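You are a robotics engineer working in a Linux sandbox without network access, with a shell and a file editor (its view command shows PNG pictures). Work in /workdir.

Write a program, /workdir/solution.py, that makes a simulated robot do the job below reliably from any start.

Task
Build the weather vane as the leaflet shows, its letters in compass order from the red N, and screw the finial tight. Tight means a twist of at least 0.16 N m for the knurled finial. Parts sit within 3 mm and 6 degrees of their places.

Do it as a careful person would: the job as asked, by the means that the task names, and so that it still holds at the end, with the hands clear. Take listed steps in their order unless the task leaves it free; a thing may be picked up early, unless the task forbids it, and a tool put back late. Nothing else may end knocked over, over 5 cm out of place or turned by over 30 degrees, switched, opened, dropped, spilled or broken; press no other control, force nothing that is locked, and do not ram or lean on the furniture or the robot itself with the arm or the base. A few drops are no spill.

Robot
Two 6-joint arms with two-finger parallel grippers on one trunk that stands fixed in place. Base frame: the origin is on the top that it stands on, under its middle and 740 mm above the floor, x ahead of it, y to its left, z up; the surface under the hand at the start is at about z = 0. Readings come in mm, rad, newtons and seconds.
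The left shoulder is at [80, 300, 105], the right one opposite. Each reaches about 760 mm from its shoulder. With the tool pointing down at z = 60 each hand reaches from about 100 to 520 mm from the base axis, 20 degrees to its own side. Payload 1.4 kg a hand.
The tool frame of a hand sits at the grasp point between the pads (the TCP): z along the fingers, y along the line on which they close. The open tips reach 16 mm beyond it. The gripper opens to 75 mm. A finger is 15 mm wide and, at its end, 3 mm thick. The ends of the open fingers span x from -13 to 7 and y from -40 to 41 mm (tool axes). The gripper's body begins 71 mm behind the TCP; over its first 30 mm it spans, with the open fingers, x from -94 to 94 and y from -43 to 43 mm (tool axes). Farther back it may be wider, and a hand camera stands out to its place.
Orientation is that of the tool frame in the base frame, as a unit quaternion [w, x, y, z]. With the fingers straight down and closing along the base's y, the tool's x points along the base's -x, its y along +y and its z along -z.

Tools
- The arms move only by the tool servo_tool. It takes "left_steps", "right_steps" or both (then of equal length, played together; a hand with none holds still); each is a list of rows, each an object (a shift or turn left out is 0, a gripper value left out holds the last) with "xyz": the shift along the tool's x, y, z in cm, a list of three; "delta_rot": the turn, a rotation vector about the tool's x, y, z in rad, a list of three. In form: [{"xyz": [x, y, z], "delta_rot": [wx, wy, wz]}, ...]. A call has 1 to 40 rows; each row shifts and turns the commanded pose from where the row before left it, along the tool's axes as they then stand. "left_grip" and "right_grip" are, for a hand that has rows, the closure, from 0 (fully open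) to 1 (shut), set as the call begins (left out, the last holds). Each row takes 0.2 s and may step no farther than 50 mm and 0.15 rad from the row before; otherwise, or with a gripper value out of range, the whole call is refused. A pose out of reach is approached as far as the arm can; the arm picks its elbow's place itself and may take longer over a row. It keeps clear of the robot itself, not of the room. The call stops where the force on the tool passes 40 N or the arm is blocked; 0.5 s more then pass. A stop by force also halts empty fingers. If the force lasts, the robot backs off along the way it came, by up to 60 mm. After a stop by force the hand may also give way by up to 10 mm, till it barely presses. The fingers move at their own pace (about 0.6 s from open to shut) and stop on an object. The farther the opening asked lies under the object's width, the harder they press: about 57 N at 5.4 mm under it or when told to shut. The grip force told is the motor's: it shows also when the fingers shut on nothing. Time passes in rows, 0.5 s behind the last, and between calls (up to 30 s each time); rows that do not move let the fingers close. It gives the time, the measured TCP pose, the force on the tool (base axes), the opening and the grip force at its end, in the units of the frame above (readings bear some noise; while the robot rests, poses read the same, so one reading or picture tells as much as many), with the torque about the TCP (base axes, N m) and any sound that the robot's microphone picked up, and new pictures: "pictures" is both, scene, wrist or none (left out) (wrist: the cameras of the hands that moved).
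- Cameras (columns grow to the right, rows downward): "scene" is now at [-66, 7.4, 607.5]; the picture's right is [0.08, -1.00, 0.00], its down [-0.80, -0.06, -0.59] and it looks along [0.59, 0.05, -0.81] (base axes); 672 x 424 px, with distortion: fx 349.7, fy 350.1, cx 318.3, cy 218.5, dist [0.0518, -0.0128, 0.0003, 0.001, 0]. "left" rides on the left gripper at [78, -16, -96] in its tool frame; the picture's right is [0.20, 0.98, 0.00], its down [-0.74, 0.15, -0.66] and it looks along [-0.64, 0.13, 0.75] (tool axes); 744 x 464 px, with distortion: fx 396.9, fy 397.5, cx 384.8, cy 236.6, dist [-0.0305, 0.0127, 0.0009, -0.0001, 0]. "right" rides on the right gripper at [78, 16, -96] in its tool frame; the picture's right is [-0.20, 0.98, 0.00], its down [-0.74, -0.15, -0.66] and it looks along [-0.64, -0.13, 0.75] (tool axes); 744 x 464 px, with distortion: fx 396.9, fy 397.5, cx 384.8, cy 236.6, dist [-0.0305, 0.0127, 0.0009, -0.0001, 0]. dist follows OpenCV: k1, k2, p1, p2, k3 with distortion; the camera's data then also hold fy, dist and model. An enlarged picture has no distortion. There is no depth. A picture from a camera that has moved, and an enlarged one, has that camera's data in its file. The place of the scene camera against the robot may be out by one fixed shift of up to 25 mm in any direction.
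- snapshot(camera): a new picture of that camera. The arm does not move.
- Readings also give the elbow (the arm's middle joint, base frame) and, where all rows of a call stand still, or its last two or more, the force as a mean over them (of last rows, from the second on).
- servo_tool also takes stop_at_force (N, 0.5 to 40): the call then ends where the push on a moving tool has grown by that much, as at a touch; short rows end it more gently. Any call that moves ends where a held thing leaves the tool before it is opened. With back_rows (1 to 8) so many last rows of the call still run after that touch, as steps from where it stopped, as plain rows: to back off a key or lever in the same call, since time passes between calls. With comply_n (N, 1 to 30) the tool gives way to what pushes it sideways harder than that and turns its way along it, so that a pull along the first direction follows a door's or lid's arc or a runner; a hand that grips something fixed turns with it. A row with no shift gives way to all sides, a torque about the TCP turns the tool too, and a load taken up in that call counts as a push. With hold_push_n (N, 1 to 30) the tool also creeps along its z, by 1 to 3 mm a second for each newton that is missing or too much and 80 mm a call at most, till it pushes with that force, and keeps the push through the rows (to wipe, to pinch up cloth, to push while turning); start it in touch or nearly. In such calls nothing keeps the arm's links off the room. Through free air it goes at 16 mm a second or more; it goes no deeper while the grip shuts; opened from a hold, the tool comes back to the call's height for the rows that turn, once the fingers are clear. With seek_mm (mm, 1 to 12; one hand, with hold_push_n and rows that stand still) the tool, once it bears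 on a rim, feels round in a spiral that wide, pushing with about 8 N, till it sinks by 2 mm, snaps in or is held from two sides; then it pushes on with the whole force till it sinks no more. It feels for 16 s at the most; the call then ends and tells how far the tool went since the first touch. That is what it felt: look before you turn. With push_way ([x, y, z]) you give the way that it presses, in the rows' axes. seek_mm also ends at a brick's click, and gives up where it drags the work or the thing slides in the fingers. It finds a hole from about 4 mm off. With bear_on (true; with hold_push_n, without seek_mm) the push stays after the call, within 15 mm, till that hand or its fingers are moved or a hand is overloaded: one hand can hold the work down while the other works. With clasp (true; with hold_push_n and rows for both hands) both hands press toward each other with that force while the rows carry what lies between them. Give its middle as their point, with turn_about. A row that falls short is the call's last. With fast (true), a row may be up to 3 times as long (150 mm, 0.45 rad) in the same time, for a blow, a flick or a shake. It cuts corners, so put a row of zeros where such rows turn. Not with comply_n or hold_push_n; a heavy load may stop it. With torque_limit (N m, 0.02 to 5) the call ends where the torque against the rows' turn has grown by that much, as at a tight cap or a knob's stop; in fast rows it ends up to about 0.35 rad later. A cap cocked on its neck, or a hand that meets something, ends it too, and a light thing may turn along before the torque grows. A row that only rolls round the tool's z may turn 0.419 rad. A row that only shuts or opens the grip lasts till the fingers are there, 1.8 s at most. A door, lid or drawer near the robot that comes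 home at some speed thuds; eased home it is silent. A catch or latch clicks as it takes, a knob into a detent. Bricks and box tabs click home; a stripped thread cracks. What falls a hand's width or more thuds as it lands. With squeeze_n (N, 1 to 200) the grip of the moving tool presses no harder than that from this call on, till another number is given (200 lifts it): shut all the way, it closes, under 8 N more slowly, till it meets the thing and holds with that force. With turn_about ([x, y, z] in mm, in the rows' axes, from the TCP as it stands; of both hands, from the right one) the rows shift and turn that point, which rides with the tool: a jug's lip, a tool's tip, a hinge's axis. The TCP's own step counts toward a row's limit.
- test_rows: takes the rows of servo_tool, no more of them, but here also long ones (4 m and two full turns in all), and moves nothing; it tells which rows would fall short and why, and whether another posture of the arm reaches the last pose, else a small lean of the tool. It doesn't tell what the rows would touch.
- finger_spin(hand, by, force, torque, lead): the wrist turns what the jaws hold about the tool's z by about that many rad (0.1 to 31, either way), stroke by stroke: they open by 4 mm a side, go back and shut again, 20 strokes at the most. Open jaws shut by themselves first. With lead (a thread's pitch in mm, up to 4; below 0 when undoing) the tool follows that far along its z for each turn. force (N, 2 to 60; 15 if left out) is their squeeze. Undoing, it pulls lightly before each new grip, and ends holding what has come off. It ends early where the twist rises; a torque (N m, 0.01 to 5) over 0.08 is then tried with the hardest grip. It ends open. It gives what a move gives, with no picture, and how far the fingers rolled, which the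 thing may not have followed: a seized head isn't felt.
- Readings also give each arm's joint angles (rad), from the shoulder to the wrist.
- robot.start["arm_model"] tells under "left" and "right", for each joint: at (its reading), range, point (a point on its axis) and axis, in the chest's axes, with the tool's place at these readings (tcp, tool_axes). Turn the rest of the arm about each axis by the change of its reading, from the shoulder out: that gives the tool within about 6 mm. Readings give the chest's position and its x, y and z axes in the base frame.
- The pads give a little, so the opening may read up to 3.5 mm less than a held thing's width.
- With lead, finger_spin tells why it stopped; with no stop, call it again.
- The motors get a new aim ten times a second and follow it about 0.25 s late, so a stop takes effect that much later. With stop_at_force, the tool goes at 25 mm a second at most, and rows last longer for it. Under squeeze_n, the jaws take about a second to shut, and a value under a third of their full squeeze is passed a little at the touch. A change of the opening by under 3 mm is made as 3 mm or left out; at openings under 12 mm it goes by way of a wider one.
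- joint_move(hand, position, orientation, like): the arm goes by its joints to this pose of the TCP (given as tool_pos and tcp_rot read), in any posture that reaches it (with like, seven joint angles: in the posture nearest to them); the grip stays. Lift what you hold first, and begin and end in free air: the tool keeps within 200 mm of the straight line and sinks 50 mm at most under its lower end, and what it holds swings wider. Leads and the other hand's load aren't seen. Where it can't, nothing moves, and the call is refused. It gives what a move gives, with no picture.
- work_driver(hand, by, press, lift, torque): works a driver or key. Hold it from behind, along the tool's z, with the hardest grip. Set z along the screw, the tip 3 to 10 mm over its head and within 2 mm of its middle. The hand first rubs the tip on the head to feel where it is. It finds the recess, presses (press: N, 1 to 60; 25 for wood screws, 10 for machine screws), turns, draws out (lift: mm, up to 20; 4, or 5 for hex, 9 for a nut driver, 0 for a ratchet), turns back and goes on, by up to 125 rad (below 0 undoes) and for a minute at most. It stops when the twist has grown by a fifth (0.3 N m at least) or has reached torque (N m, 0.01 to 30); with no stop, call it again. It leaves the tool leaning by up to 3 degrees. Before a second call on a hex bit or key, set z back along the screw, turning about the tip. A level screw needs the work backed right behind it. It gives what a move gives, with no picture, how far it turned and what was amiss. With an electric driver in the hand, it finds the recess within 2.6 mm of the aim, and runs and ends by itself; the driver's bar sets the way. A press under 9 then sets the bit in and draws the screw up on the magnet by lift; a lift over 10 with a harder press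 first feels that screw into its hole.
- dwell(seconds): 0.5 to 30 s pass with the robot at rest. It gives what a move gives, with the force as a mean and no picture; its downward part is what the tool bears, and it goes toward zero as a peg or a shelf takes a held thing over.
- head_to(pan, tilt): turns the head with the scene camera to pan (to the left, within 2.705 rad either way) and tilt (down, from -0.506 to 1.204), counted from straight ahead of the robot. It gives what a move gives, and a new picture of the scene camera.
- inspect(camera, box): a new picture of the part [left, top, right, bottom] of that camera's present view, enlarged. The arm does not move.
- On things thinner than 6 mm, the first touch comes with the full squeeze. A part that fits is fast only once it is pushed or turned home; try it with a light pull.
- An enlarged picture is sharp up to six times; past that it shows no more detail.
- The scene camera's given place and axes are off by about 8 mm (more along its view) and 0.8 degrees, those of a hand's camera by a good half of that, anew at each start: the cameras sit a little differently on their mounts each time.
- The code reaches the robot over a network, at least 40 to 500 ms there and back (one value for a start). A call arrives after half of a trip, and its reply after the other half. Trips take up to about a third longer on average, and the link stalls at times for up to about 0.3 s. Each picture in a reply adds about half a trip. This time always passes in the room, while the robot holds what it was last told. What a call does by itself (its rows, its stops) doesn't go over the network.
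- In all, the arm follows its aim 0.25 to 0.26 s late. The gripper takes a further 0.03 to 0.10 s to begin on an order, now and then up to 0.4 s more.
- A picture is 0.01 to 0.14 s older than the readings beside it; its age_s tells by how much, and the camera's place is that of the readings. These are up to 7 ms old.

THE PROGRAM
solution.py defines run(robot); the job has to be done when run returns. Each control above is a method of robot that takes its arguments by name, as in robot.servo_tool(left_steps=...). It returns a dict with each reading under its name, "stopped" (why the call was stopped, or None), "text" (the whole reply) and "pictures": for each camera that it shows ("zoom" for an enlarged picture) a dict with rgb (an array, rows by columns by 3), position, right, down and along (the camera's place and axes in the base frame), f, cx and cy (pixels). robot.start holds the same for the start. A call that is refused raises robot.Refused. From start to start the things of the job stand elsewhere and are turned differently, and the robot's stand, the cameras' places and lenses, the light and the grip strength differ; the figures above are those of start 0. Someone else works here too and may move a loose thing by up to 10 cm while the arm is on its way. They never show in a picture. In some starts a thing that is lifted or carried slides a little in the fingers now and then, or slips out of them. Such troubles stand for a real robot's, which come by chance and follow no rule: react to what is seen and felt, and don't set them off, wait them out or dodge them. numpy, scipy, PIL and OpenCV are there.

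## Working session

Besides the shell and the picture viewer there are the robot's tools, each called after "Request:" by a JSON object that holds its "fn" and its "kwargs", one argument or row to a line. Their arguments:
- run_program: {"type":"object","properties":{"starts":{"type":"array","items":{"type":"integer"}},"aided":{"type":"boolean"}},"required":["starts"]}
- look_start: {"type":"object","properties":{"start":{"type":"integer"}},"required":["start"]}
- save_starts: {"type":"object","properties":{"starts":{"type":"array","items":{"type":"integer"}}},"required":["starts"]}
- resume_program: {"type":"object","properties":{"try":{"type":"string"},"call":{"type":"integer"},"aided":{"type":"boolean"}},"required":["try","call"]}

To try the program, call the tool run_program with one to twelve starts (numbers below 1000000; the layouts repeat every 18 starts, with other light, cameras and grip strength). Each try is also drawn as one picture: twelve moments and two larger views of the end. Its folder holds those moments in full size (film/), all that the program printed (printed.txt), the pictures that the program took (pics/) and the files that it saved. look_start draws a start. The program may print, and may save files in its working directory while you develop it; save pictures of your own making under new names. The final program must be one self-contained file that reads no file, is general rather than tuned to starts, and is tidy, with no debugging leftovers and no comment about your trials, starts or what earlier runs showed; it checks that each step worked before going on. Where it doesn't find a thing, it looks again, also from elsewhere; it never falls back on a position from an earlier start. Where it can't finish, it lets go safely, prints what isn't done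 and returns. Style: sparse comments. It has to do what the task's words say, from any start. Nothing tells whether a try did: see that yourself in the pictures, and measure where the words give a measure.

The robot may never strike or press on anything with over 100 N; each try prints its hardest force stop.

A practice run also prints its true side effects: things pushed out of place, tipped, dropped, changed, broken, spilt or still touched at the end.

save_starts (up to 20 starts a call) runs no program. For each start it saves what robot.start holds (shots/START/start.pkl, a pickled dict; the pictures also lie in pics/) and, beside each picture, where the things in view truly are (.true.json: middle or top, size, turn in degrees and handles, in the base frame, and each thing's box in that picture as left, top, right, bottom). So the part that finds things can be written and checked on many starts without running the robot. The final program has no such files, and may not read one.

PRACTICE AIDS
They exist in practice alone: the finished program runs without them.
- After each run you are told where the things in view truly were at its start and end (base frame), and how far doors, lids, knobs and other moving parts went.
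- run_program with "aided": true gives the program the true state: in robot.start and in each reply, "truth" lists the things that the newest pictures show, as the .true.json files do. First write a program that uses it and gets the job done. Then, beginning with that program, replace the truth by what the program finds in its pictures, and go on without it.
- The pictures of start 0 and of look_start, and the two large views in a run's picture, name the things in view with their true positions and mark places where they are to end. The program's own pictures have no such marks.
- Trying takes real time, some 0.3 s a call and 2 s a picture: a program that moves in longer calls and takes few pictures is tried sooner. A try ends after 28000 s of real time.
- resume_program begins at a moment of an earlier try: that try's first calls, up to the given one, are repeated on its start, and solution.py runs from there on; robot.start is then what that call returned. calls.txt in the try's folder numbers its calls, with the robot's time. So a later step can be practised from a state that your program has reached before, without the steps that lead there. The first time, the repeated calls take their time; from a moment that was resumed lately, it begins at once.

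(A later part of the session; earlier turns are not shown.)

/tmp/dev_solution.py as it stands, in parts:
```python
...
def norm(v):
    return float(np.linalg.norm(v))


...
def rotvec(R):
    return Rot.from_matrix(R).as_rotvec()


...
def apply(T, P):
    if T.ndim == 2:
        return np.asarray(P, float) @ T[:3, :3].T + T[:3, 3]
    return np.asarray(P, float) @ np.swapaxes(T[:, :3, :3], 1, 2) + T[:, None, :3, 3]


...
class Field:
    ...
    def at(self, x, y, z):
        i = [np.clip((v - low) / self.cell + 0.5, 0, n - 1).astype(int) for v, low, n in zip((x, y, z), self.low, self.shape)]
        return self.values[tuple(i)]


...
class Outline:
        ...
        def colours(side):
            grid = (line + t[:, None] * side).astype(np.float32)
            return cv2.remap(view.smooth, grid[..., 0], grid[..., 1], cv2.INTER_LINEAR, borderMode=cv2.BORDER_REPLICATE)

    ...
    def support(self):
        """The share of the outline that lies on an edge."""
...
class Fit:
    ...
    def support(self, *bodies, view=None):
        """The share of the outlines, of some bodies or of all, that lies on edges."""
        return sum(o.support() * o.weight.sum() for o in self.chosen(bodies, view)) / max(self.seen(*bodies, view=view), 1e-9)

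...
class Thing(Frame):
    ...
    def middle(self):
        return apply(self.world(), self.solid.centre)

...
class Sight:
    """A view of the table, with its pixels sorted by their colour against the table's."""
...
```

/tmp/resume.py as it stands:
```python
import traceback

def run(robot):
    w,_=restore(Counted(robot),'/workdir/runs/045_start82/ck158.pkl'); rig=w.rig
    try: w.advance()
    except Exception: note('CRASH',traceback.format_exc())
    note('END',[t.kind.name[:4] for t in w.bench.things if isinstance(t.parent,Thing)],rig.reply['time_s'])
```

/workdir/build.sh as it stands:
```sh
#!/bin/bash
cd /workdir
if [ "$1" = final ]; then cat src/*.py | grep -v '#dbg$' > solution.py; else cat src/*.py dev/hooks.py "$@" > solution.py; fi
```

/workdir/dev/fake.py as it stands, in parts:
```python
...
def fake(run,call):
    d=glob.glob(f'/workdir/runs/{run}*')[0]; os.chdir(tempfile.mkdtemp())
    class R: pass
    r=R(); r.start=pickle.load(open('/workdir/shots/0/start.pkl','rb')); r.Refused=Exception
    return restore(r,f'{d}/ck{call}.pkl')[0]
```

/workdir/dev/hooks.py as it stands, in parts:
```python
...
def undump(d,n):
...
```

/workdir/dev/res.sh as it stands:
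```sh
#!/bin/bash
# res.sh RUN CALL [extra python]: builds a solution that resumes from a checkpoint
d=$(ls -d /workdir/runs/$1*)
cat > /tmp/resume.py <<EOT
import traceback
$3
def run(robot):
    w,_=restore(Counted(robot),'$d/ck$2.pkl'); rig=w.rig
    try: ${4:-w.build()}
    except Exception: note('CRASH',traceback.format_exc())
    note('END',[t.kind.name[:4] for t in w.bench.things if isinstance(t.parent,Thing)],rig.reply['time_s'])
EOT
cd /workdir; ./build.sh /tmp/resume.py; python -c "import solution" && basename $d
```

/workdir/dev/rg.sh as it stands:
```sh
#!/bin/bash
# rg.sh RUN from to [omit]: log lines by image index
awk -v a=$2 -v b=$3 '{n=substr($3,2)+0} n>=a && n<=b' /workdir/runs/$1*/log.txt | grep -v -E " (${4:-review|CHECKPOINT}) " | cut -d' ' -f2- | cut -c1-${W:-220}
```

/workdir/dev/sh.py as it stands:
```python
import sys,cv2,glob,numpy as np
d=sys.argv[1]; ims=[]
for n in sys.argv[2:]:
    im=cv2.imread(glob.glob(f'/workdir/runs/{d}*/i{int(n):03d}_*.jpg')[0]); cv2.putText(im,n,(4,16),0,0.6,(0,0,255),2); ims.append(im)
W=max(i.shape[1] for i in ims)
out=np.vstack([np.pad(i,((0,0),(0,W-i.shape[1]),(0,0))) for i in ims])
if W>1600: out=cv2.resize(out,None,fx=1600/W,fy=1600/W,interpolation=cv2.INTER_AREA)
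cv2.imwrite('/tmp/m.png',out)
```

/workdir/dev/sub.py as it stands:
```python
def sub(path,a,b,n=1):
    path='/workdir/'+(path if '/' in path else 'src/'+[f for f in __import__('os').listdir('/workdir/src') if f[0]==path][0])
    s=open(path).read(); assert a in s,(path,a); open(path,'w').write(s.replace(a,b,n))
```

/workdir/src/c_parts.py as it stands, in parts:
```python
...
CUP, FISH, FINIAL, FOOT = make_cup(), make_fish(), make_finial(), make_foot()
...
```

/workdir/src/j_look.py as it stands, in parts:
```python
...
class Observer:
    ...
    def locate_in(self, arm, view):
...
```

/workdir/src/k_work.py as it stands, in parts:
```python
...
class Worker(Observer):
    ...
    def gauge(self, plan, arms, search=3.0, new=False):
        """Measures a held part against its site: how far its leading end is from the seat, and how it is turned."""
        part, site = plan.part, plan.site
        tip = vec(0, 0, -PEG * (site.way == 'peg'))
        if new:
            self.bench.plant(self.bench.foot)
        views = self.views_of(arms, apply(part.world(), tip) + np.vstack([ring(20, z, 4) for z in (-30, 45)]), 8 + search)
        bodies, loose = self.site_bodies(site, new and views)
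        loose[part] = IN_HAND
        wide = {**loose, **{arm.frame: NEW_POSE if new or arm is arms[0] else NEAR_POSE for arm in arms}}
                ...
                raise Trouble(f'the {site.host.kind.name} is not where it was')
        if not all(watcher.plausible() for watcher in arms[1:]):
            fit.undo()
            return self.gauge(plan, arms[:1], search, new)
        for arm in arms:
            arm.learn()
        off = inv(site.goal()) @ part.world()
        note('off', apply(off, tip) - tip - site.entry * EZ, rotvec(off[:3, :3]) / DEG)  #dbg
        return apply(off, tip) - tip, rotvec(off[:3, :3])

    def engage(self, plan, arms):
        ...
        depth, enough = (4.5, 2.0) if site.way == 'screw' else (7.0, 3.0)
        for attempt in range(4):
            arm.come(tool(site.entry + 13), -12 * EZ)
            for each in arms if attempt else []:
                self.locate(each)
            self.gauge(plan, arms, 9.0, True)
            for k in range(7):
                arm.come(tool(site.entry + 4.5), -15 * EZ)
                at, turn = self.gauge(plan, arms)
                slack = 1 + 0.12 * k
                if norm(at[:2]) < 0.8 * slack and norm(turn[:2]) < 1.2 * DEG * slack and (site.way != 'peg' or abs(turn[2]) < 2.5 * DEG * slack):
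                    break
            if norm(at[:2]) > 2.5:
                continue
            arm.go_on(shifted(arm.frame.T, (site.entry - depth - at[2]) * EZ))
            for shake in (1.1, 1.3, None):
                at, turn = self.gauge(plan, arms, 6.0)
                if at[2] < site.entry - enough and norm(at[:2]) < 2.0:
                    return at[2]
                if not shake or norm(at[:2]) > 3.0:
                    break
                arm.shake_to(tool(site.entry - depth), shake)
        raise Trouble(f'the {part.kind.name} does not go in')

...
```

```bash
cd /workdir && sed -i 's/^RACK_SEATS = \(.*\)$/RACK_SEATS = \1\nBOWL = pose((56.8, 3, 7), rx(PI \/ 2))/' src/c_parts.py && sed -n 4,9p src/c_parts.py && python3 - <<'E'
import re,glob,numpy as np,collections
rows=collections.defaultdict(list)
for f in sorted(glob.glob('runs/0[34]*/log.txt')):
    L=open(f).read().split('\n'); last=None; seq=[]
    for l in L:
        if ' DELIVER ' in l: seq=[]
        m=re.search(r'measure \(\((\S+ ?\S*) \(([^)]*)\)\) \(',l)
        if m:
            v=[tuple(map(float,x.split('/'))) for x in m.group(2).split()]
            last=(m.group(1),sum(a*b for a,b in v)/max(1,sum(b for a,b in v)))
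        m=re.search(r' off \[(\S+) (\S+) (\S+)\]',l)
        if m and last: seq.append((last,float(m.group(3))))
        m=re.search(r'seated (.*?) ([\d.]+) \[',l)
        if m and seq:
            k=[i for i,s in enumerate(seq) if 0<s[1]<9]
            if k: rows[m.group(1)].append((round(seq[k[-1]][0][1],2),f[5:17],float(m.group(2)),[round(s[0][1],2) for s in seq]))
            seq=[]
for k,v in rows.items():
    print(k,len(v))
    for r in sorted(v)[:4]: print('   ',r)
E
dev/res.sh 048_start89 59 "" "w.advance()"
```

```text
MAST_TOP, COLLAR, BORE = 252.0, 30.0, 4.4
HUB_HEIGHT, SOCKET_R, PEG = 22.0, 21.3, 18.0
RACK_SEATS = [vec(-20, y, 32) for y in (-96, -32, 32, 96)]
BOWL = pose((56.8, 3, 7), rx(PI / 2))

south letter 53
    (0.66, '048_start105', 0.72, [0.71, 0.69, 0.66, 0.72, 0.7])
    (0.69, '037_start41/', 0.62, [0.7, 0.7, 0.72, 0.69, 0.62, 0.69, 0.67])
    (0.69, '038_start58/', 0.74, [0.69, 0.65, 0.7, 0.69, 0.67, 0.7, 0.67, 0.68, 0.68, 0.69, 0.69, 0.7, 0.68, 0.64, 0.61])
    (0.69, '040_start73/', 0.67, [0.64, 0.71, 0.7, 0.71, 0.69, 0.68, 0.7])
east letter 53
    (0.58, '034_start55/', 0.5, [0.55, 0.58, 0.58, 0.53, 0.56, 0.51])
    (0.64, '037_start40/', 0.73, [0.7, 0.64, 0.72, 0.63, 0.63])
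    (0.65, '030_start42/', 0.7, [0.54, 0.67, 0.66, 0.67, 0.63, 0.65, 0.65, 0.65, 0.64, 0.6])
    (0.69, '040_start72/', 0.69, [0.69, 0.66, 0.69, 0.67, 0.67, 0.66])
four-way hub 57
    (0.42, '033_start51/', 0.1, [0.4, 0.39, 0.44, 0.52, 0.52, 0.5, 0.54, 0.53, 0.58, 0.53, 0.54, 0.41, 0.54, 0.43, 0.48, 0.42, 0.54, 0.55, 0.32, 0.56, 0.61, 0.58, 0.58, 0.72, 0.79, 0.81, 0.82])
    (0.73, '038_start58/', 0.82, [0.76, 0.78, 0.78, 0.73, 0.73, 0.75, 0.74, 0.75, 0.81, 0.71])
    (0.73, '039_start53/', 0.72, [0.72, 0.73, 0.67, 0.7, 0.71, 0.73, 0.75])
    (0.74, '045_start82/', 0.89, [0.77, 0.72, 0.69, 0.72, 0.74, 0.76, 0.76, 0.72, 0.78, 0.84, 0.87])
long sleeve 108
    (0.64, '033_start51/', 0.08, [0.75, 0.7, 0.63, 0.64, 0.58, 0.54, 0.45, 0.71, 0.71, 0.6, 0.73, 0.74, 0.74, 0.74, 0.75, 0.74, 0.75, 0.68, 0.59, 0.7, 0.69, 0.6, 0.6, 0.66, 0.6, 0.69, 0.64, 0.58, 0.57, 0.72, 0.6, 0.68, 0.62, 0.61, 0.64, 0.7, 0.65, 0.68, 0.63, 0.7, 0.82, 0.64])
    (0.79, '034_start55/', 0.85, [0.88, 0.87, 0.79, 0.87, 0.87, 0.88, 0.87, 0.77, 0.78, 0.83])
    (0.81, '045_start82/', 0.91, [0.56, 0.81, 0.85, 0.88, 0.87, 0.9, 0.94, 0.92, 0.88, 0.88, 0.91, 0.78])
    (0.83, '037_start41/', 0.87, [0.85, 0.89, 0.89, 0.85, 0.83, 0.88, 0.9, 0.66, 0.9, 0.91, 0.91, 0.86])
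north letter 52
    (0.68, '037_start63/', 0.73, [0.7, 0.68, 0.66, 0.72])
    (0.7, '034_start70/', 0.73, [0.65, 0.7, 0.73, 0.69, 0.7])
    (0.72, '038_start83/', 0.73, [0.7, 0.74, 0.72, 0.71, 0.76, 0.74])
    (0.73, '038_start62/', 0.78, [0.7, 0.72, 0.73, 0.74, 0.73, 0.79])
west letter 53
    (0.65, '034_start55/', 0.58, [0.61, 0.65, 0.68, 0.67, 0.65, 0.62, 0.6, 0.61])
    (0.77, '045_start103', 0.78, [0.74, 0.8, 0.79, 0.8, 0.77, 0.73, 0.75, 0.78])
    (0.78, '038_start58/', 0.81, [0.78, 0.79, 0.78, 0.78, 0.78, 0.76, 0.76, 0.75])
    (0.78, '045_start101', 0.83, [0.48, 0.76, 0.78, 0.77, 0.78, 0.77])
three-way hub 50
    (0.78, '037_start40/', 0.86, [0.78, 0.78, 0.78, 0.81, 0.81, 0.79, 0.85, 0.85])
    (0.8, '038_start56/', 0.87, [0.81, 0.8, 0.8, 0.84, 0.86, 0.85, 0.86])
    (0.81, '038_start58/', 0.87, [0.84, 0.81, 0.82, 0.8, 0.81, 0.79, 0.87])
    (0.81, '039_start54/', 0.81, [0.83, 0.8, 0.83, 0.85, 0.84, 0.86, 0.84, 0.81, 0.79, 0.84, 0.81, 0.79, 0.79, 0.76, 0.78])
wind cup 152
    (0.42, '048_start89/', 0.12, [0.47, 0.46, 0.45, 0.45, 0.42, 0.48, 0.54])
    (0.74, '033_start50/', 0.86, [0.76, 0.74, 0.78, 0.82, 0.84])
    (0.74, '045_start84/', 0.89, [0.82, 0.78, 0.8, 0.81, 0.76, 0.74, 0.78, 0.8, 0.87])
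    (0.76, '038_start58/', 0.86, [0.8, 0.76, 0.76, 0.79, 0.76, 0.71])
brass sleeve 48
    (0.86, '034_start43/', 0.9, [0.86, 0.86, 0.87, 0.84, 0.86, 0.9, 0.73, 0.72, 0.86, 0.85])
    (0.86, '048_start121', 0.9, [0.88, 0.88, 0.89, 0.88, 0.89, 0.86, 0.91, 0.91, 0.94, 0.92, 0.89, 0.86, 0.89])
    (0.87, '037_start41/', 0.9, [0.86, 0.85, 0.88, 0.86, 0.87, 0.88, 0.91, 0.93, 0.95, 0.85, 0.8, 0.82])
    (0.87, '044_start81/', 0.95, [0.88, 0.91, 0.87, 0.9, 0.92, 0.91, 0.89])
fish pointer 48
    (0.74, '048_start86/', 0.4, [0.78, 0.77, 0.79, 0.74, 0.86, 0.85, 0.87, 0.86, 0.87])
    (0.8, '037_start40/', 0.83, [0.81, 0.81, 0.81, 0.8, 0.81, 0.82, 0.8, 0.79, 0.79, 0.78, 0.79])
    (0.8, '038_start83/', 0.83, [0.73, 0.81, 0.78, 0.8, 0.79, 0.8, 0.81, 0.81])
    (0.8, '039_start53/', 0.16, [0.53, 0.79, 0.8, 0.79, 0.8, 0.8, 0.79, 0.8])
finial 49
    (0.73, '040_start74/', 0.82, [0.77, 0.78, 0.79, 0.78, 0.78, 0.78, 0.73, 0.78, 0.85])
    (0.74, '048_start105', 0.75, [0.76, 0.7, 0.74, 0.79, 0.74, 0.58])
    (0.75, '038_start58/', 0.82, [0.7, 0.79, 0.75, 0.75, 0.71])
    (0.76, '044_start81/', 0.86, [0.72, 0.77, 0.76, 0.77, 0.78, 0.8])
048_start89
```

```bash
cd /workdir && grep -n "gauge(" src/*.py | cut -c1-150 && python3 - <<'E'
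exec(open('/workdir/dev/sub.py').read())
sub('k', '''how far its leading end is from the seat, and how it is turned."""''', '''how far its leading end is from the seat, its turn, and how sure that is."""''')
sub('k', '''        return apply(off, tip) - tip, rotvec(off[:3, :3])
''', '''        return apply(off, tip) - tip, rotvec(off[:3, :3]), fit.support(part)
''')
sub('k', '''                at, turn = self.gauge(plan, arms)
''', '''                at, turn, support = self.gauge(plan, arms)
''')
sub('k', '''            if norm(at[:2]) > 2.5:
''', '''            if norm(at[:2]) > 2.5 or support < 0.52:
''')
sub('k', '''                at, turn = self.gauge(plan, arms, 6.0)
''', '''                at = self.gauge(plan, arms, 6.0)[0]
''')
E
grep -n "gauge(" src/*.py | cut -c1-150; dev/res.sh 048_start89 59 "" "w.advance()"
```

```text
src/k_work.py:188:    def gauge(self, plan, arms, search=3.0, new=False):
src/k_work.py:216:            return self.gauge(plan, arms[:1], search, new)
src/k_work.py:239:            self.gauge(plan, arms, 9.0, True)
src/k_work.py:242:                at, turn = self.gauge(plan, arms)
src/k_work.py:250:                at, turn = self.gauge(plan, arms, 6.0)
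src/k_work.py:291:            *beside, height = self.gauge(plan, arms, 5.0)[0]
src/k_work.py:309:            *beside, height = self.gauge(plan, arms, 6.0, True)[0]
src/k_work.py:188:    def gauge(self, plan, arms, search=3.0, new=False):
src/k_work.py:216:            return self.gauge(plan, arms[:1], search, new)
src/k_work.py:239:            self.gauge(plan, arms, 9.0, True)
src/k_work.py:242:                at, turn, support = self.gauge(plan, arms)
src/k_work.py:250:                at = self.gauge(plan, arms, 6.0)[0]
src/k_work.py:291:            *beside, height = self.gauge(plan, arms, 5.0)[0]
src/k_work.py:309:            *beside, height = self.gauge(plan, arms, 6.0, True)[0]
048_start89
```

Request:
{"fn": "resume_program", "kwargs": {
  "try": "048_start89",
  "call": 59
}}

```text
start 89: the program ran to its end; ended at 136 s after 3 calls; force stops 0; side effects: none; picture: runs/049_start89/film.png
truly, at the start (base frame, mm): weather vane foot middle [242.0, -8.0, 126.0], turned -97.0 degrees; long sleeve middle [474.0, 109.0, 25.0], turned 74.0 degrees; four-way hub middle [501.0, 26.0, 11.0], turned 83.0 degrees; north letter middle [436.0, 312.0, 44.0], turned 95.0 degrees; east letter middle [308.0, 302.0, 44.0], turned 95.0 degrees; south letter middle [500.0, 317.0, 44.0], turned 95.0 degrees; west letter middle [372.0, 307.0, 44.0], turned 95.0 degrees; long sleeve middle [214.0, 313.0, 25.0], turned -30.0 degrees; three-way hub middle [598.0, -325.0, 11.0], turned 150.0 degrees; wind cup middle [500.0, -174.0, 9.0], turned 111.0 degrees; wind cup middle [256.0, -232.0, 12.0], turned 71.0 degrees; wind cup middle [449.0, -385.0, 9.0], turned -166.0 degrees; brass sleeve middle [230.0, -143.0, 20.0], turned 8.0 degrees; copper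 fish pointer middle [610.0, -250.0, 14.0], turned 116.0 degrees; knurled finial middle [398.0, 2.0, 14.0], turned 147.0 degrees; letter rack middle [406.0, 290.0, 16.0], turned 95.0 degrees
truly, at the end (base frame, mm): weather vane foot middle [242.0, -8.0, 126.0], turned -97.0 degrees; long sleeve middle [474.0, 109.0, 25.0], turned 74.0 degrees; four-way hub middle [501.0, 26.0, 11.0], turned 83.0 degrees; north letter middle [436.0, 312.0, 44.0], turned 95.0 degrees; east letter middle [308.0, 302.0, 44.0], turned 95.0 degrees; south letter middle [500.0, 317.0, 44.0], turned 95.0 degrees; west letter middle [372.0, 307.0, 44.0], turned 95.0 degrees; long sleeve middle [214.0, 313.0, 25.0], turned -30.0 degrees; three-way hub middle [598.0, -325.0, 11.0], turned 150.0 degrees; wind cup middle [500.0, -174.0, 9.0], turned 111.0 degrees; wind cup middle [256.0, -232.0, 12.0], turned 71.0 degrees; wind cup middle [449.0, -385.0, 9.0], turned -166.0 degrees; brass sleeve middle [230.0, -143.0, 20.0], turned 8.0 degrees; copper fish pointer middle [610.0, -250.0, 14.0], turned 116.0 degrees; knurled finial middle [398.0, 2.0, 14.0], turned 147.0 degrees; wind cup rack middle [358.0, -308.0, 22.0], turned -91.0 degrees
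```

```bash
cd /workdir && cat runs/049_start89/log.txt | cut -c1-700; ls runs/049_start89; cp runs/049_start89/i*examine.jpg /tmp/m.jpg
```

```text
3s c62 i0 locate right 0.67 10 7 [1.8 0.45]
6s c62 i1 examine wind cup (0.72 0.29 0.27 0.06 0.03 0 0.05 0.51 0.4 0.18 0.71 0.72 0.71) [0.24 1.85] [240.6 -266.1 17.7] [-0.02 1 0]
6s c62 i2 END () 135.7
calls.txt
film
film.png
i000_locate.jpg
i001_examine.jpg
log.txt
m
pics
printed.txt
solution.py
survey.pkl
```

View /tmp/m.jpg

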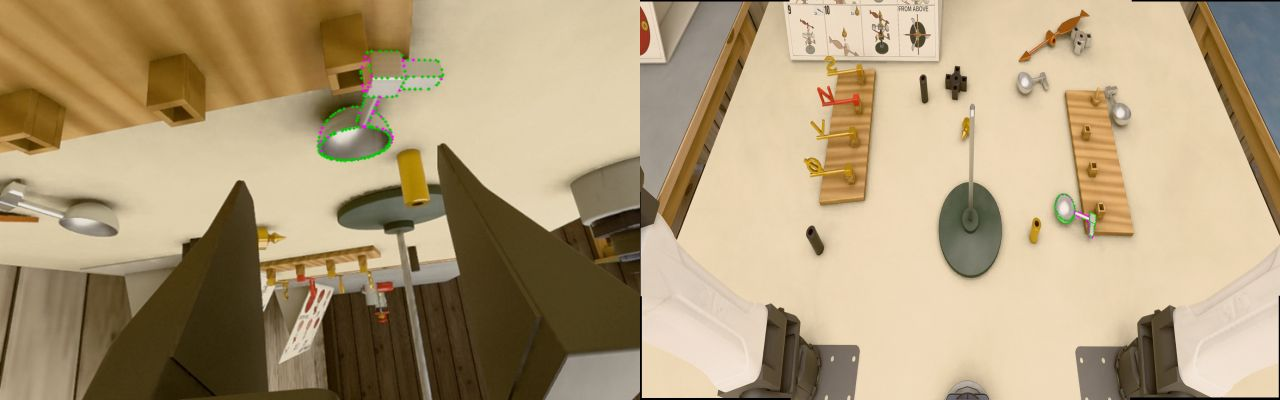

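```bash
cd /workdir && python3 dev/sh.py 048_start89 14 15; grep -n "def restore" -A32 dev/hooks.py; grep -n "def checkpoint" -A22 dev/hooks.py
```

```text
43:def restore(robot,path):
44-    global _T0; _T0=time.time()
45-    st=pickle.load(open(path,'rb')); _CALLS[0]=st['calls']
46-    fake=dict(position=[0,0,0],right=EX,down=EY,along=EZ)
47-    robot.start=dict(robot.start); robot.start['pictures']={n:dict(fake,**dict(l,rgb=np.zeros(l['rgb'],np.uint8))) for n,l in st['lenses'].items()}
48-    rig=Rig(robot); b=Bench(rig); w=(Builder if 'Builder' in globals() else Worker)(rig,b); b.wall=st['wall']; rig.head.T=st['head']; rig.scene.T=st['scene']
49-    b.things=[Thing(ALLKINDS[n],T) for n,T,_,_ in st['things']]; frames=b.things+[a.frame for a in rig.arms.values()]; b.foot=b.things[0]
50-    for t,(_,_,p,q) in zip(b.things,st['things']): t.parent=None if p is None else frames[p]; t.__dict__.update(q)
51-    for h,a in rig.arms.items():
52-        s=st['arms'][h]; a.bias=s.get('bias',np.zeros(6)); a.fixes,a.lag,a.way,a.order,a.mount.T=s['fixes'] if 'fixes' in s else [(q,fk(h,q+e)) for q,e in s['errors']],s['lag'],s['way'],s['order'],s['mount']
53-        a.held=None if s['held'] is None else b.things[s['held']]; a.width=s['width']; a.mishaps=s.get('mishaps',[]); a.fumbles=s.get('fumbles',0); a.home=vec(0,0.44,1.333,1.381,0,0); a.calibrate(a.fixes)
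54-    w.round=st['round']; w.tight=st.get('tight',False); w.searched=True; L=pickle.load(open(os.path.dirname(path)+'/survey.pkl','rb')); pickle.dump(L,open('survey.pkl','wb')); q=L[1]
55-    b.sight=Sight(View(cv2.imdecode(q[0],1),q[1],q[2],rig.scene),b.wall)
56-    return w,st['extra']
57-def keep_survey(whole,view):
58-    if not os.path.exists('survey.pkl'): pickle.dump([(cv2.imencode('.png',v.rgb)[1],v.f,v.centre,v.frame.parent.T) for v in (whole,view)],open('survey.pkl','wb'))
59-def _statics():
60-    L=[]
61-    for k in ALLKINDS.values(): L+=[k,k.solid]
62-    return L+[FINGERS[1],FINGERS[-1],BODIES['left'],BODIES['right'],TABLE]+LINKS
63-_SAVED={}
64-class _P(pickle.Pickler):
65-    def persistent_id(s,o):
66-        if id(o) in s.ids: return ('s',s.ids[id(o)])
67-        if isinstance(o,type) and globals().get(o.__name__) is o: return ('c',o.__name__)
68-        if isinstance(o,(Counted,Sight)): return ('n',)
69-        if isinstance(o,np.ndarray) and o.ndim==3 and o.size>50000:
70-            if o.dtype!=np.uint8: return ('n',)
71-            key=(o.shape,int(o[::7,::7].sum()))
72-            if key not in _SAVED: _SAVED[key]=len(_SAVED); cv2.imwrite(f'm/p{_SAVED[key]}.png',o,[16,1])
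73-            return ('i',_SAVED[key])
74-def dump(*a):
75-    if not SHOW: return
36:def checkpoint(w,extra=None):
37-    rig,b=w.rig,w.bench; frames=b.things+[a.frame for a in rig.arms.values()]
38-    st=dict(calls=_CALLS[0],wall=b.wall,head=rig.head.T,scene=rig.scene.T,lenses={n:{k:v for k,v in l.items() if k in('rgb','f','cx','cy','dist')} for n,l in rig.lenses.items()},extra=extra,
39-        things=[(t.kind.name,t.T,frames.index(t.parent) if t.parent else None,{k:getattr(t,k) for k in ('quality','checked','disturbed','clearings')}) for t in b.things],round=w.round,tight=w.tight,
40-        arms={h:dict(mishaps=a.mishaps,fumbles=a.fumbles,fixes=a.fixes,bias=a.bias,lag=a.lag,way=a.way,order=a.order,mount=a.mount.T,held=b.things.index(a.held) if a.held else None,width=a.width) for h,a in rig.arms.items()})
41-    for l in st['lenses'].values(): l['rgb']=l['rgb'].shape
42-    pickle.dump(st,open(f'ck{_CALLS[0]}.pkl','wb')); note('CHECKPOINT',_CALLS[0])
43-def restore(robot,path):
44-    global _T0; _T0=time.time()
45-    st=pickle.load(open(path,'rb')); _CALLS[0]=st['calls']
46-    fake=dict(position=[0,0,0],right=EX,down=EY,along=EZ)
47-    robot.start=dict(robot.start); robot.start['pictures']={n:dict(fake,**dict(l,rgb=np.zeros(l['rgb'],np.uint8))) for n,l in st['lenses'].items()}
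48-    rig=Rig(robot); b=Bench(rig); w=(Builder if 'Builder' in globals() else Worker)(rig,b); b.wall=st['wall']; rig.head.T=st['head']; rig.scene.T=st['scene']
49-    b.things=[Thing(ALLKINDS[n],T) for n,T,_,_ in st['things']]; frames=b.things+[a.frame for a in rig.arms.values()]; b.foot=b.things[0]
50-    for t,(_,_,p,q) in zip(b.things,st['things']): t.parent=None if p is None else frames[p]; t.__dict__.update(q)
51-    for h,a in rig.arms.items():
52-        s=st['arms'][h]; a.bias=s.get('bias',np.zeros(6)); a.fixes,a.lag,a.way,a.order,a.mount.T=s['fixes'] if 'fixes' in s else [(q,fk(h,q+e)) for q,e in s['errors']],s['lag'],s['way'],s['order'],s['mount']
53-        a.held=None if s['held'] is None else b.things[s['held']]; a.width=s['width']; a.mishaps=s.get('mishaps',[]); a.fumbles=s.get('fumbles',0); a.home=vec(0,0.44,1.333,1.381,0,0); a.calibrate(a.fixes)
54-    w.round=st['round']; w.tight=st.get('tight',False); w.searched=True; L=pickle.load(open(os.path.dirname(path)+'/survey.pkl','rb')); pickle.dump(L,open('survey.pkl','wb')); q=L[1]
55-    b.sight=Sight(View(cv2.imdecode(q[0],1),q[1],q[2],rig.scene),b.wall)
56-    return w,st['extra']
57-def keep_survey(whole,view):
58-    if not os.path.exists('survey.pkl'): pickle.dump([(cv2.imencode('.png',v.rgb)[1],v.f,v.centre,v.frame.parent.T) for v in (whole,view)],open('survey.pkl','wb'))
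```

View /tmp/m.png

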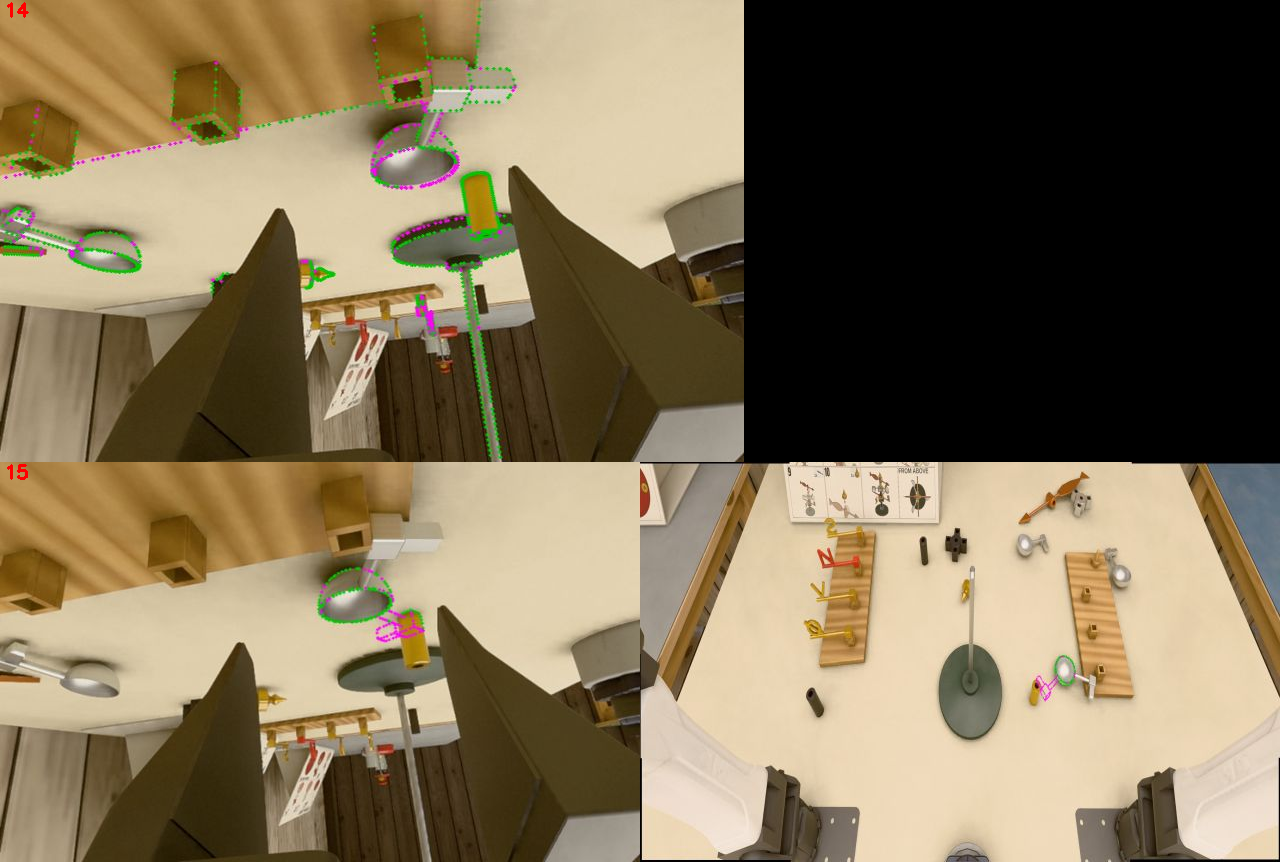

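```bash
cd /workdir && sed -n 52,112p src/g_find.py; cat dev/fake.py | head -40; ls runs/048_start89/m | head; sed -n 74,90p dev/hooks.py
```

```text
    def __init__(self, view, wall):
        self.view, self.plain, self.tried, self.edges = view, {}, {}, {}
        log = np.log(view.smooth + 8)
        small = cv2.resize(log, None, fx=1 / 8, fy=1 / 8, interpolation=cv2.INTER_AREA)
        y, x = np.indices(small.shape[:2]) * 8.0 + 3.5
        T = view.frame.world()
        rays = np.dstack([(np.dstack([x, y]) - view.centre) / view.f, np.ones_like(x)]) @ T[:3, :3].T
        P = T[:3, 3] - rays * T[2, 3] / np.minimum(rays[..., 2:], -0.01)
        x, y = P[..., 0], abs(P[..., 1])
        table = (x > 40) & (x < wall + 25) & (y < 590) & (np.hypot(x, y) > 88) & ((x > 102) | (y < 192))
        pixels = small[table] if table.any() else small.reshape(-1, 3)
        level = np.median(pixels[pixels.sum(1) >= np.percentile(pixels.sum(1), 40)], 0) + 0 * small
        for tolerance in (0.2, 0.12, 0.08, 0.06):
            d = small - level
            bare = ((abs(d.mean(2)) < tolerance) & (np.ptp(d, axis=2) < 0.6 * tolerance) & table).astype(np.float32)
            level = (cv2.GaussianBlur(bare[..., None] * small, (0, 0), 9) + 0.003 * level) / (cv2.GaussianBlur(bare, (0, 0), 9)[..., None] + 0.003)
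        sides = P[ndimage.binary_opening(bare > 0, iterations=2), 1]
        self.corners = vec(0, -560), vec(wall - 25, 560)
        if len(sides):
            table &= (P[..., 1] > sides.min() - 10) & (P[..., 1] < sides.max() + 10)
            self.corners[0][1], self.corners[1][1] = sides.min() + 40, sides.max() - 40
        size = log.shape[1::-1]
        r, g, b = np.moveaxis(log - cv2.resize(level.astype(np.float32), size), 2, 0)
        light, red, yellow = (r + g) / 2, r - g, g - b
        warm = red - 0.15 * yellow
        self.table = cv2.resize(table.astype(np.uint8), size) & (view.rgb.max(2) > 0)
        for frame, _ in view.blockers:
            for C in [apply(inv(T) @ frame.world(), piece.points) for piece in frame.solid.pieces]:
                if C[:, 2].min() > 5:
                    cv2.fillConvexPoly(self.table, cv2.convexHull(view.pixels(C).astype(np.int32)), 0)
        self.colours = {'dark': (light < -0.85) & (abs(red) < 0.3) & (yellow < 0.9), 'green': (light < -0.5) & (red < -0.07),
                        'red': red > 0.8, 'copper': (warm > 0.32) & (red < 0.85), 'brass': (yellow > 0.55) & (warm < 0.11) & (red > 0.08) & (light > -1.3),
                        'wood': (yellow > 0.18) & (abs(warm - 0.2) < 0.09) & (light > -1.4),
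                        'steel': (yellow + 0.3 * light < -0.065) & (light > -1.1) & (abs(red) < 0.13)}

    def mask(self, balls, spare=1.5):
        out = np.zeros(self.table.shape, np.uint8)
        C = apply(inv(self.view.frame.world()), balls[:, :3])
        for u, z, r in zip(self.view.pixels(C), C[:, 2], balls[:, 3]):
            if z > 2 * r and abs(u).max() < 1e4:
                cv2.circle(out, (int(u[0]), int(u[1])), int((r + spare) / z * self.view.f) + 1, 1, -1)
        return out > 0

    def free(self, colour, known, hidden):
        """Where a colour shows that known things don't explain; from some sides copper looks like wood."""
        def masked(things, spare):
            return self.mask(np.vstack([hidden] + [t.balls() for t in things]), spare)

        paint = self.colours[colour] | (self.colours['wood'] & ~masked(known, 4) if colour == 'copper' else False)
        return paint & (self.table > 0) & ~masked([t for t in known if t.kind.colour != 'wood'], 1.5)

    def silhouettes(self, colour):
        """A view that shows only where a colour is."""
        if colour not in self.plain:
            mask = cv2.medianBlur(self.colours[colour].astype(np.uint8) * 200, 7)
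            self.plain[colour] = View(np.dstack([mask] * 3), self.view.f, self.view.centre, self.view.frame, self.view.blockers, 0.0)
        return self.plain[colour]

    def mm(self, u):
        return norm(self.view.on_level(u, 15) - self.view.frame.world()[:3, 3]) / self.view.f
# loads a checkpoint with a motionless fake robot, to try planning offline
exec(open('/workdir/dev/vis.py').read()); exec(open('/workdir/dev/hooks.py').read())
import tempfile
def fake(run,call):
    d=glob.glob(f'/workdir/runs/{run}*')[0]; os.chdir(tempfile.mkdtemp())
    class R: pass
    r=R(); r.start=pickle.load(open('/workdir/shots/0/start.pkl','rb')); r.Refused=Exception
    return restore(r,f'{d}/ck{call}.pkl')[0]
1.pkl
100.pkl
101.pkl
102.pkl
103.pkl
104.pkl
105.pkl
106.pkl
107.pkl
108.pkl
def dump(*a):
    if not SHOW: return
    os.makedirs('m',exist_ok=True)
    with open(f'm/{_N[0]}.pkl','wb') as f:
        p=_P(f); p.ids={id(o):k for k,o in enumerate(_statics())}; p.dump(a)
def undump(d,n):
    import glob
    d=glob.glob(f'/workdir/runs/{d}*')[0]; S=_statics()
    class U(pickle.Unpickler):
        def persistent_load(s,p):
            if p[0]=='s': return S[p[1]]
            if p[0]=='c': return globals()[p[1]]
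            if p[0]=='i': return cv2.imread(f'{d}/m/p{p[1]}.png')
    a=U(open(f'{d}/m/{n}.pkl','rb')).load()
    for v in list(a[2])+[c[0] for c in a[6]]: v.__init__(v.rgb,v.f,v.centre,v.frame,v.blockers,v.inner)
    for r in a[0].arms.values():
        if not hasattr(r,'base'): r.base=BASE[r.hand]; r.home=vec(0,0.44,1.333,1.381,0,0)
```

```bash
cd /workdir && ./build.sh && sed -n 90,95p dev/hooks.py && cat > /tmp/t.py <<'E'
exec(open('/workdir/dev/fake.py').read())
import sys
out=[]
for run,n in (('048_start89',14),('048_start89',308),('048_start89',5),('048_start92',14)):
    a=undump(run,n); w=a[0]; arm=a[1][0]; view=a[2][0]
    w.locate_in(arm,view)
    s=Sight(view,w.bench.wall)
    img=view.rgb.copy()
    m=s.colours['steel']; img[m]=(0,255,0); img[m&(s.table==0)]=(255,0,0)
    out.append(img)
cv2.imwrite('/tmp/m.png',np.vstack([np.hstack(out[:2]),np.hstack(out[2:])])[...,::-1])
E
cd /tmp && python3 /tmp/t.py 2>&1 | tail -5
```

```text
        if not hasattr(r,'base'): r.base=BASE[r.hand]; r.home=vec(0,0.44,1.333,1.381,0,0)
    return a
Traceback (most recent call last):
  File "/tmp/t.py", line 5, in <module>
    a=undump(run,n); w=a[0]; arm=a[1][0]; view=a[2][0]
  File "<string>", line 87, in undump
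FileNotFoundError: [Errno 2] No such file or directory: '/workdir/runs/048_start92/m/14.pkl'
```

View /tmp/m.png

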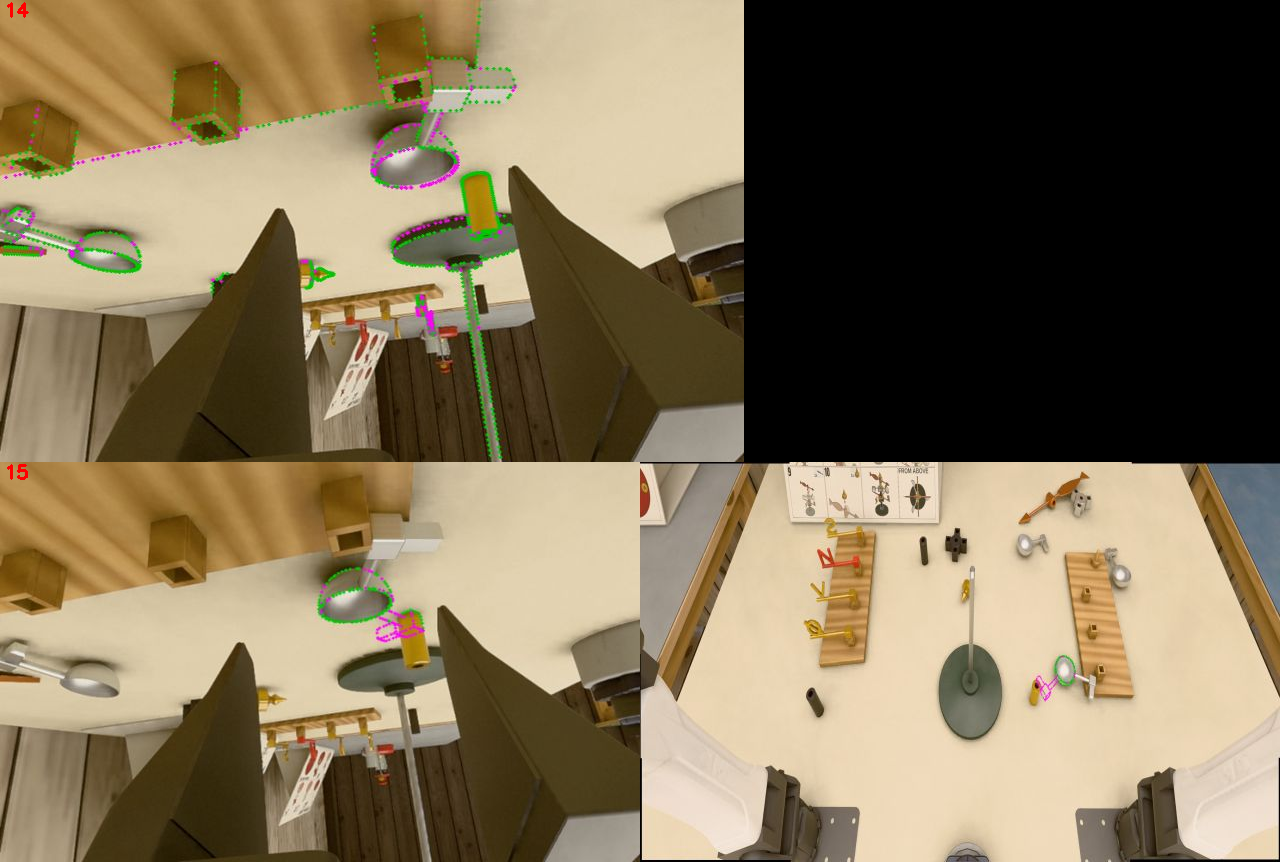

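```bash
cd /workdir && W=250 dev/rg.sh 048_start92 8 26 'move|CHECKPOINT|review' | head -30; ls runs/048_start92/m | sort -n | head -20 | tr '\n' ' '; grep -h "is not where it was seen" runs/0[34]*/log.txt | awk '{print $6,$7}' | sort | uniq -c; grep -c "is not where it was seen" runs/0[34]*/log.txt | grep -v ":0"
```

```text
c54 i8 locate left 0.66 11 10 [1.93 0.88]
c54 i9 examine finial (0.82 0.82 0.83 0.82 0.81 0.81 0.82 0.82 0.38 0.41 0.15 0.18 0.16) [0.29 1.01] [356.9 183.4 14.2] [1 0.02 0]
c57 i10 locate right 0.71 4 3 [3.42 0.72]
c57 i11 examine fish pointer (0.87 0.34 0.33 0.14 0.87 0.87 0.87 0.19 0.28 0.19 0.86 0.87 0.87) [0.78 1.89] [520.9 -205.8 24.2] [-0.01 0.78 -0.63]
c58 i12 eye 33 [-32.8 0 10.3]
c61 i13 locate right 0.68 14 11 [1.6 0.79]
c61 i14 examine wind cup (0.23 0.31 0.21 0.24 0.04 0.06 0 0.12 0.14 0.11 0.23 0.23 0.23 0.13 0.08 0.1 0.09 0.1 0.11 0.09 0.08 0.11 0.06 0.02 0.07 0.13 0.08 0.1 0.09 0.1 0.11 0.09 0.08 0.11 0.06 0.02 0.07) [19.5 156.9] [364.2 -159.4 35] [-0.14 -0.99 -
c61 i15 TROUBLE the wind cup is not where it was seen
c79 i15 plant cup rack (0.87) 1144.7 [0.02 -0.05] 0.01
c80 i15 plant letter rack (0.87) 1001.8 [0.01 0] 0.1
c84 i16 locate left 0.7 9 9 [3.62 0.67]
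c87 i18 locate left 0.64 9 7 [1.18 0.25]
c87 i19 examine wind cup (0 0 0 0 0 0 0) [15.5 7] [432.6 37.5 43.1] [-0.26 -0.94 -0.21]
c87 i20 TROUBLE the wind cup is not where it was seen
c103 i20 plant cup rack (0.88) 1144.7 [-0.01 -0] -0
c104 i20 plant letter rack (0.87) 1007.6 [0.02 -0.01] -0
c108 i21 locate right 0.69 9 7 [1.04 0.28]
c108 i22 examine wind cup (0.6 0.43 0.48 0.41 0.6 0.59 0.6 0.42 0.41 0.43 0.4 0.39 0.37 0.46 0.47 0.58 0.6 0.44 0.59 0.37 0.4 0.54 0.62 0.42 0.47) [1.89 2.12] [374.9 -175.4 38.3] [-0.23 0.86 0.45]
c108 i23 PLAN long sleeve right slide 7.39 18 0 0
c108 i23 post left 0 
c111 i23 locate right 0.59 7 5 [6.57 1.24]
c113 i24 measure ((long s (0.95/130 0.86/153))) ([0.1 -0.62 0.01 0.37] [-0.04 -0.15 -0.12 0.35])
c116 i25 measure ((long s (1.00/22 0.91/148))) ([0.91 1.23 0.04 0.41] [-0.33 -0.26 0.05 2.33])
c119 i26 measure ((long s (1.00/19 0.91/152))) ([-0.25 -0.19 0.21 0.32] [0.1 -0 -0.04 2.42])
p0.png p1.png p10.png p100.png p101.png p102.png p103.png p104.png p105.png p106.png p107.png p108.png p109.png p11.png p110.png p111.png p112.png p113.png p114.png p115.png       2 brass sleeve
      2 fish pointer
      1 south letter
      5 west letter
     16 wind cup
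runs/033_start51/log.txt:5
runs/034_start43/log.txt:1
runs/037_start63/log.txt:1
runs/038_start56/log.txt:1
runs/039_start59/log.txt:10
runs/040_start71/log.txt:1
runs/040_start74/log.txt:1
runs/040_start77/log.txt:2
runs/044_start81/log.txt:1
runs/045_start103/log.txt:1
runs/048_start92/log.txt:2
```

```bash
cd /tmp && sed -i "s/('048_start92',14)/('048_start92',13)/" /tmp/t.py && python3 /tmp/t.py 2>&1 | tail -5
```

```text
(no output)
```

View /tmp/m.png

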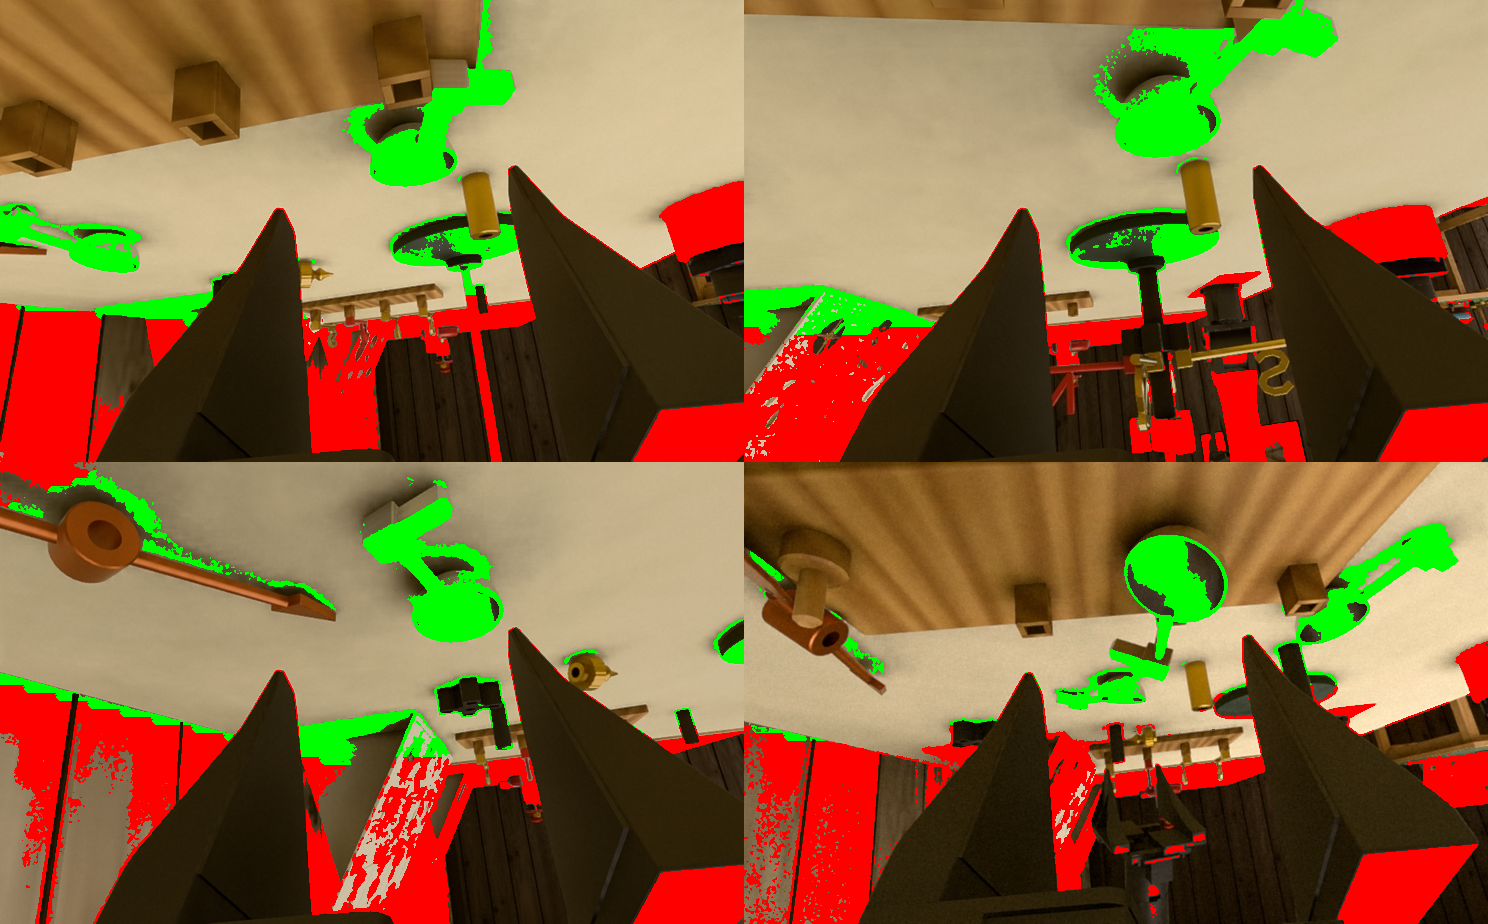

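```bash
cd /workdir && grep -n "Sight(\|corners\|\.wall" src/*.py | cut -c1-170; cat > /tmp/t.py <<'E'
exec(open('/workdir/dev/fake.py').read())
for run,n in (('048_start89',14),('048_start89',308),('048_start89',5),('048_start92',13),('048_start92',21)):
    a=undump(run,n); w=a[0]; arm=a[1][0]; view=a[2][0]
    w.locate_in(arm,view)
    s=Sight(view,w.bench.wall)
    print(run,n,s.corners,[t.middle().round() for t in w.bench.things if t.kind is CUP])
E
cd /tmp && python3 /tmp/t.py 2>&1 | grep start
```

```text
src/b_solid.py:26:    corners = np.array([(x, y, z) for x in (-1, 1) for y in (-1, 1) for z in (-1, 1)]) * size / 2
src/b_solid.py:27:    return Piece(corners @ R.T + centre)
src/d_hand.py:71:        self.small, self.big, self.wall = small, big, wall
src/d_hand.py:92:        gaps = [self.nearest(links) - radii[:11] - 5, links[..., 2] - radii[:11], self.wall - centres[..., 0] - radii,
src/d_hand.py:104:            gaps += [self.nearest(P) - load[:, 3], P[..., 2] - load[:, 3], self.wall - P[..., 0],
src/g_find.py:70:        self.corners = vec(0, -560), vec(wall - 25, 560)
src/g_find.py:73:            self.corners[0][1], self.corners[1][1] = sides.min() + 40, sides.max() - 40
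src/g_find.py:222:        on_table = (thing.middle()[:2] == np.clip(thing.middle()[:2], *self.corners)).all()
src/h_bench.py:18:        self.rig, self.things, self.foot, self.wall, self.sight = rig, [], Thing(FOOT, pose()), 700.0, None
src/h_bench.py:29:        return Obstacles(np.vstack([t.balls() for t in self.things if t not in without and not (t is arm.held and t.parent)] + list(extra)), np.vstack(b
src/h_bench.py:85:        self.find_foot(Sight(view, 760))
src/h_bench.py:87:        self.wall = find_wall(whole)
src/h_bench.py:88:        self.sight = Sight(view, self.wall)
src/h_bench.py:89:        self.things.append(find_leaflet(whole, self.wall))
src/h_bench.py:106:        self.sight = sight = Sight(view, self.wall)
src/j_look.py:201:        return arm, Sight(self.locate(arm)[0], self.bench.wall)
048_start89 14 (array([   0. , -233.9]), array([755., 401.])) [array([ 503., -175.,    8.]), array([ 451., -388.,    8.]), array([ 257., -233.,   12.])]
048_start89 308 (array([   0.  , -215.91]), array([755.  , 419.83])) [array([ 503., -175.,    8.]), array([ 451., -388.,    8.]), array([ 259., -194.,   11.])]
048_start89 5 (array([   0. , -209.2]), array([755.  , 439.47])) [array([ 503., -175.,    8.]), array([ 451., -387.,    8.]), array([ 257., -233.,   12.])]
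048_start92 13 (array([   0.  , -199.24]), array([703.  ,  13.98])) [array([409., -31.,   8.]), array([ 244., -162.,    8.]), array([ 362., -208.,   28.])]
048_start92 21 (array([   0.  , -277.62]), array([703.  , 180.12])) [array([409., -31.,   8.]), array([ 244., -162.,    8.]), array([ 362., -208.,   28.])]
```

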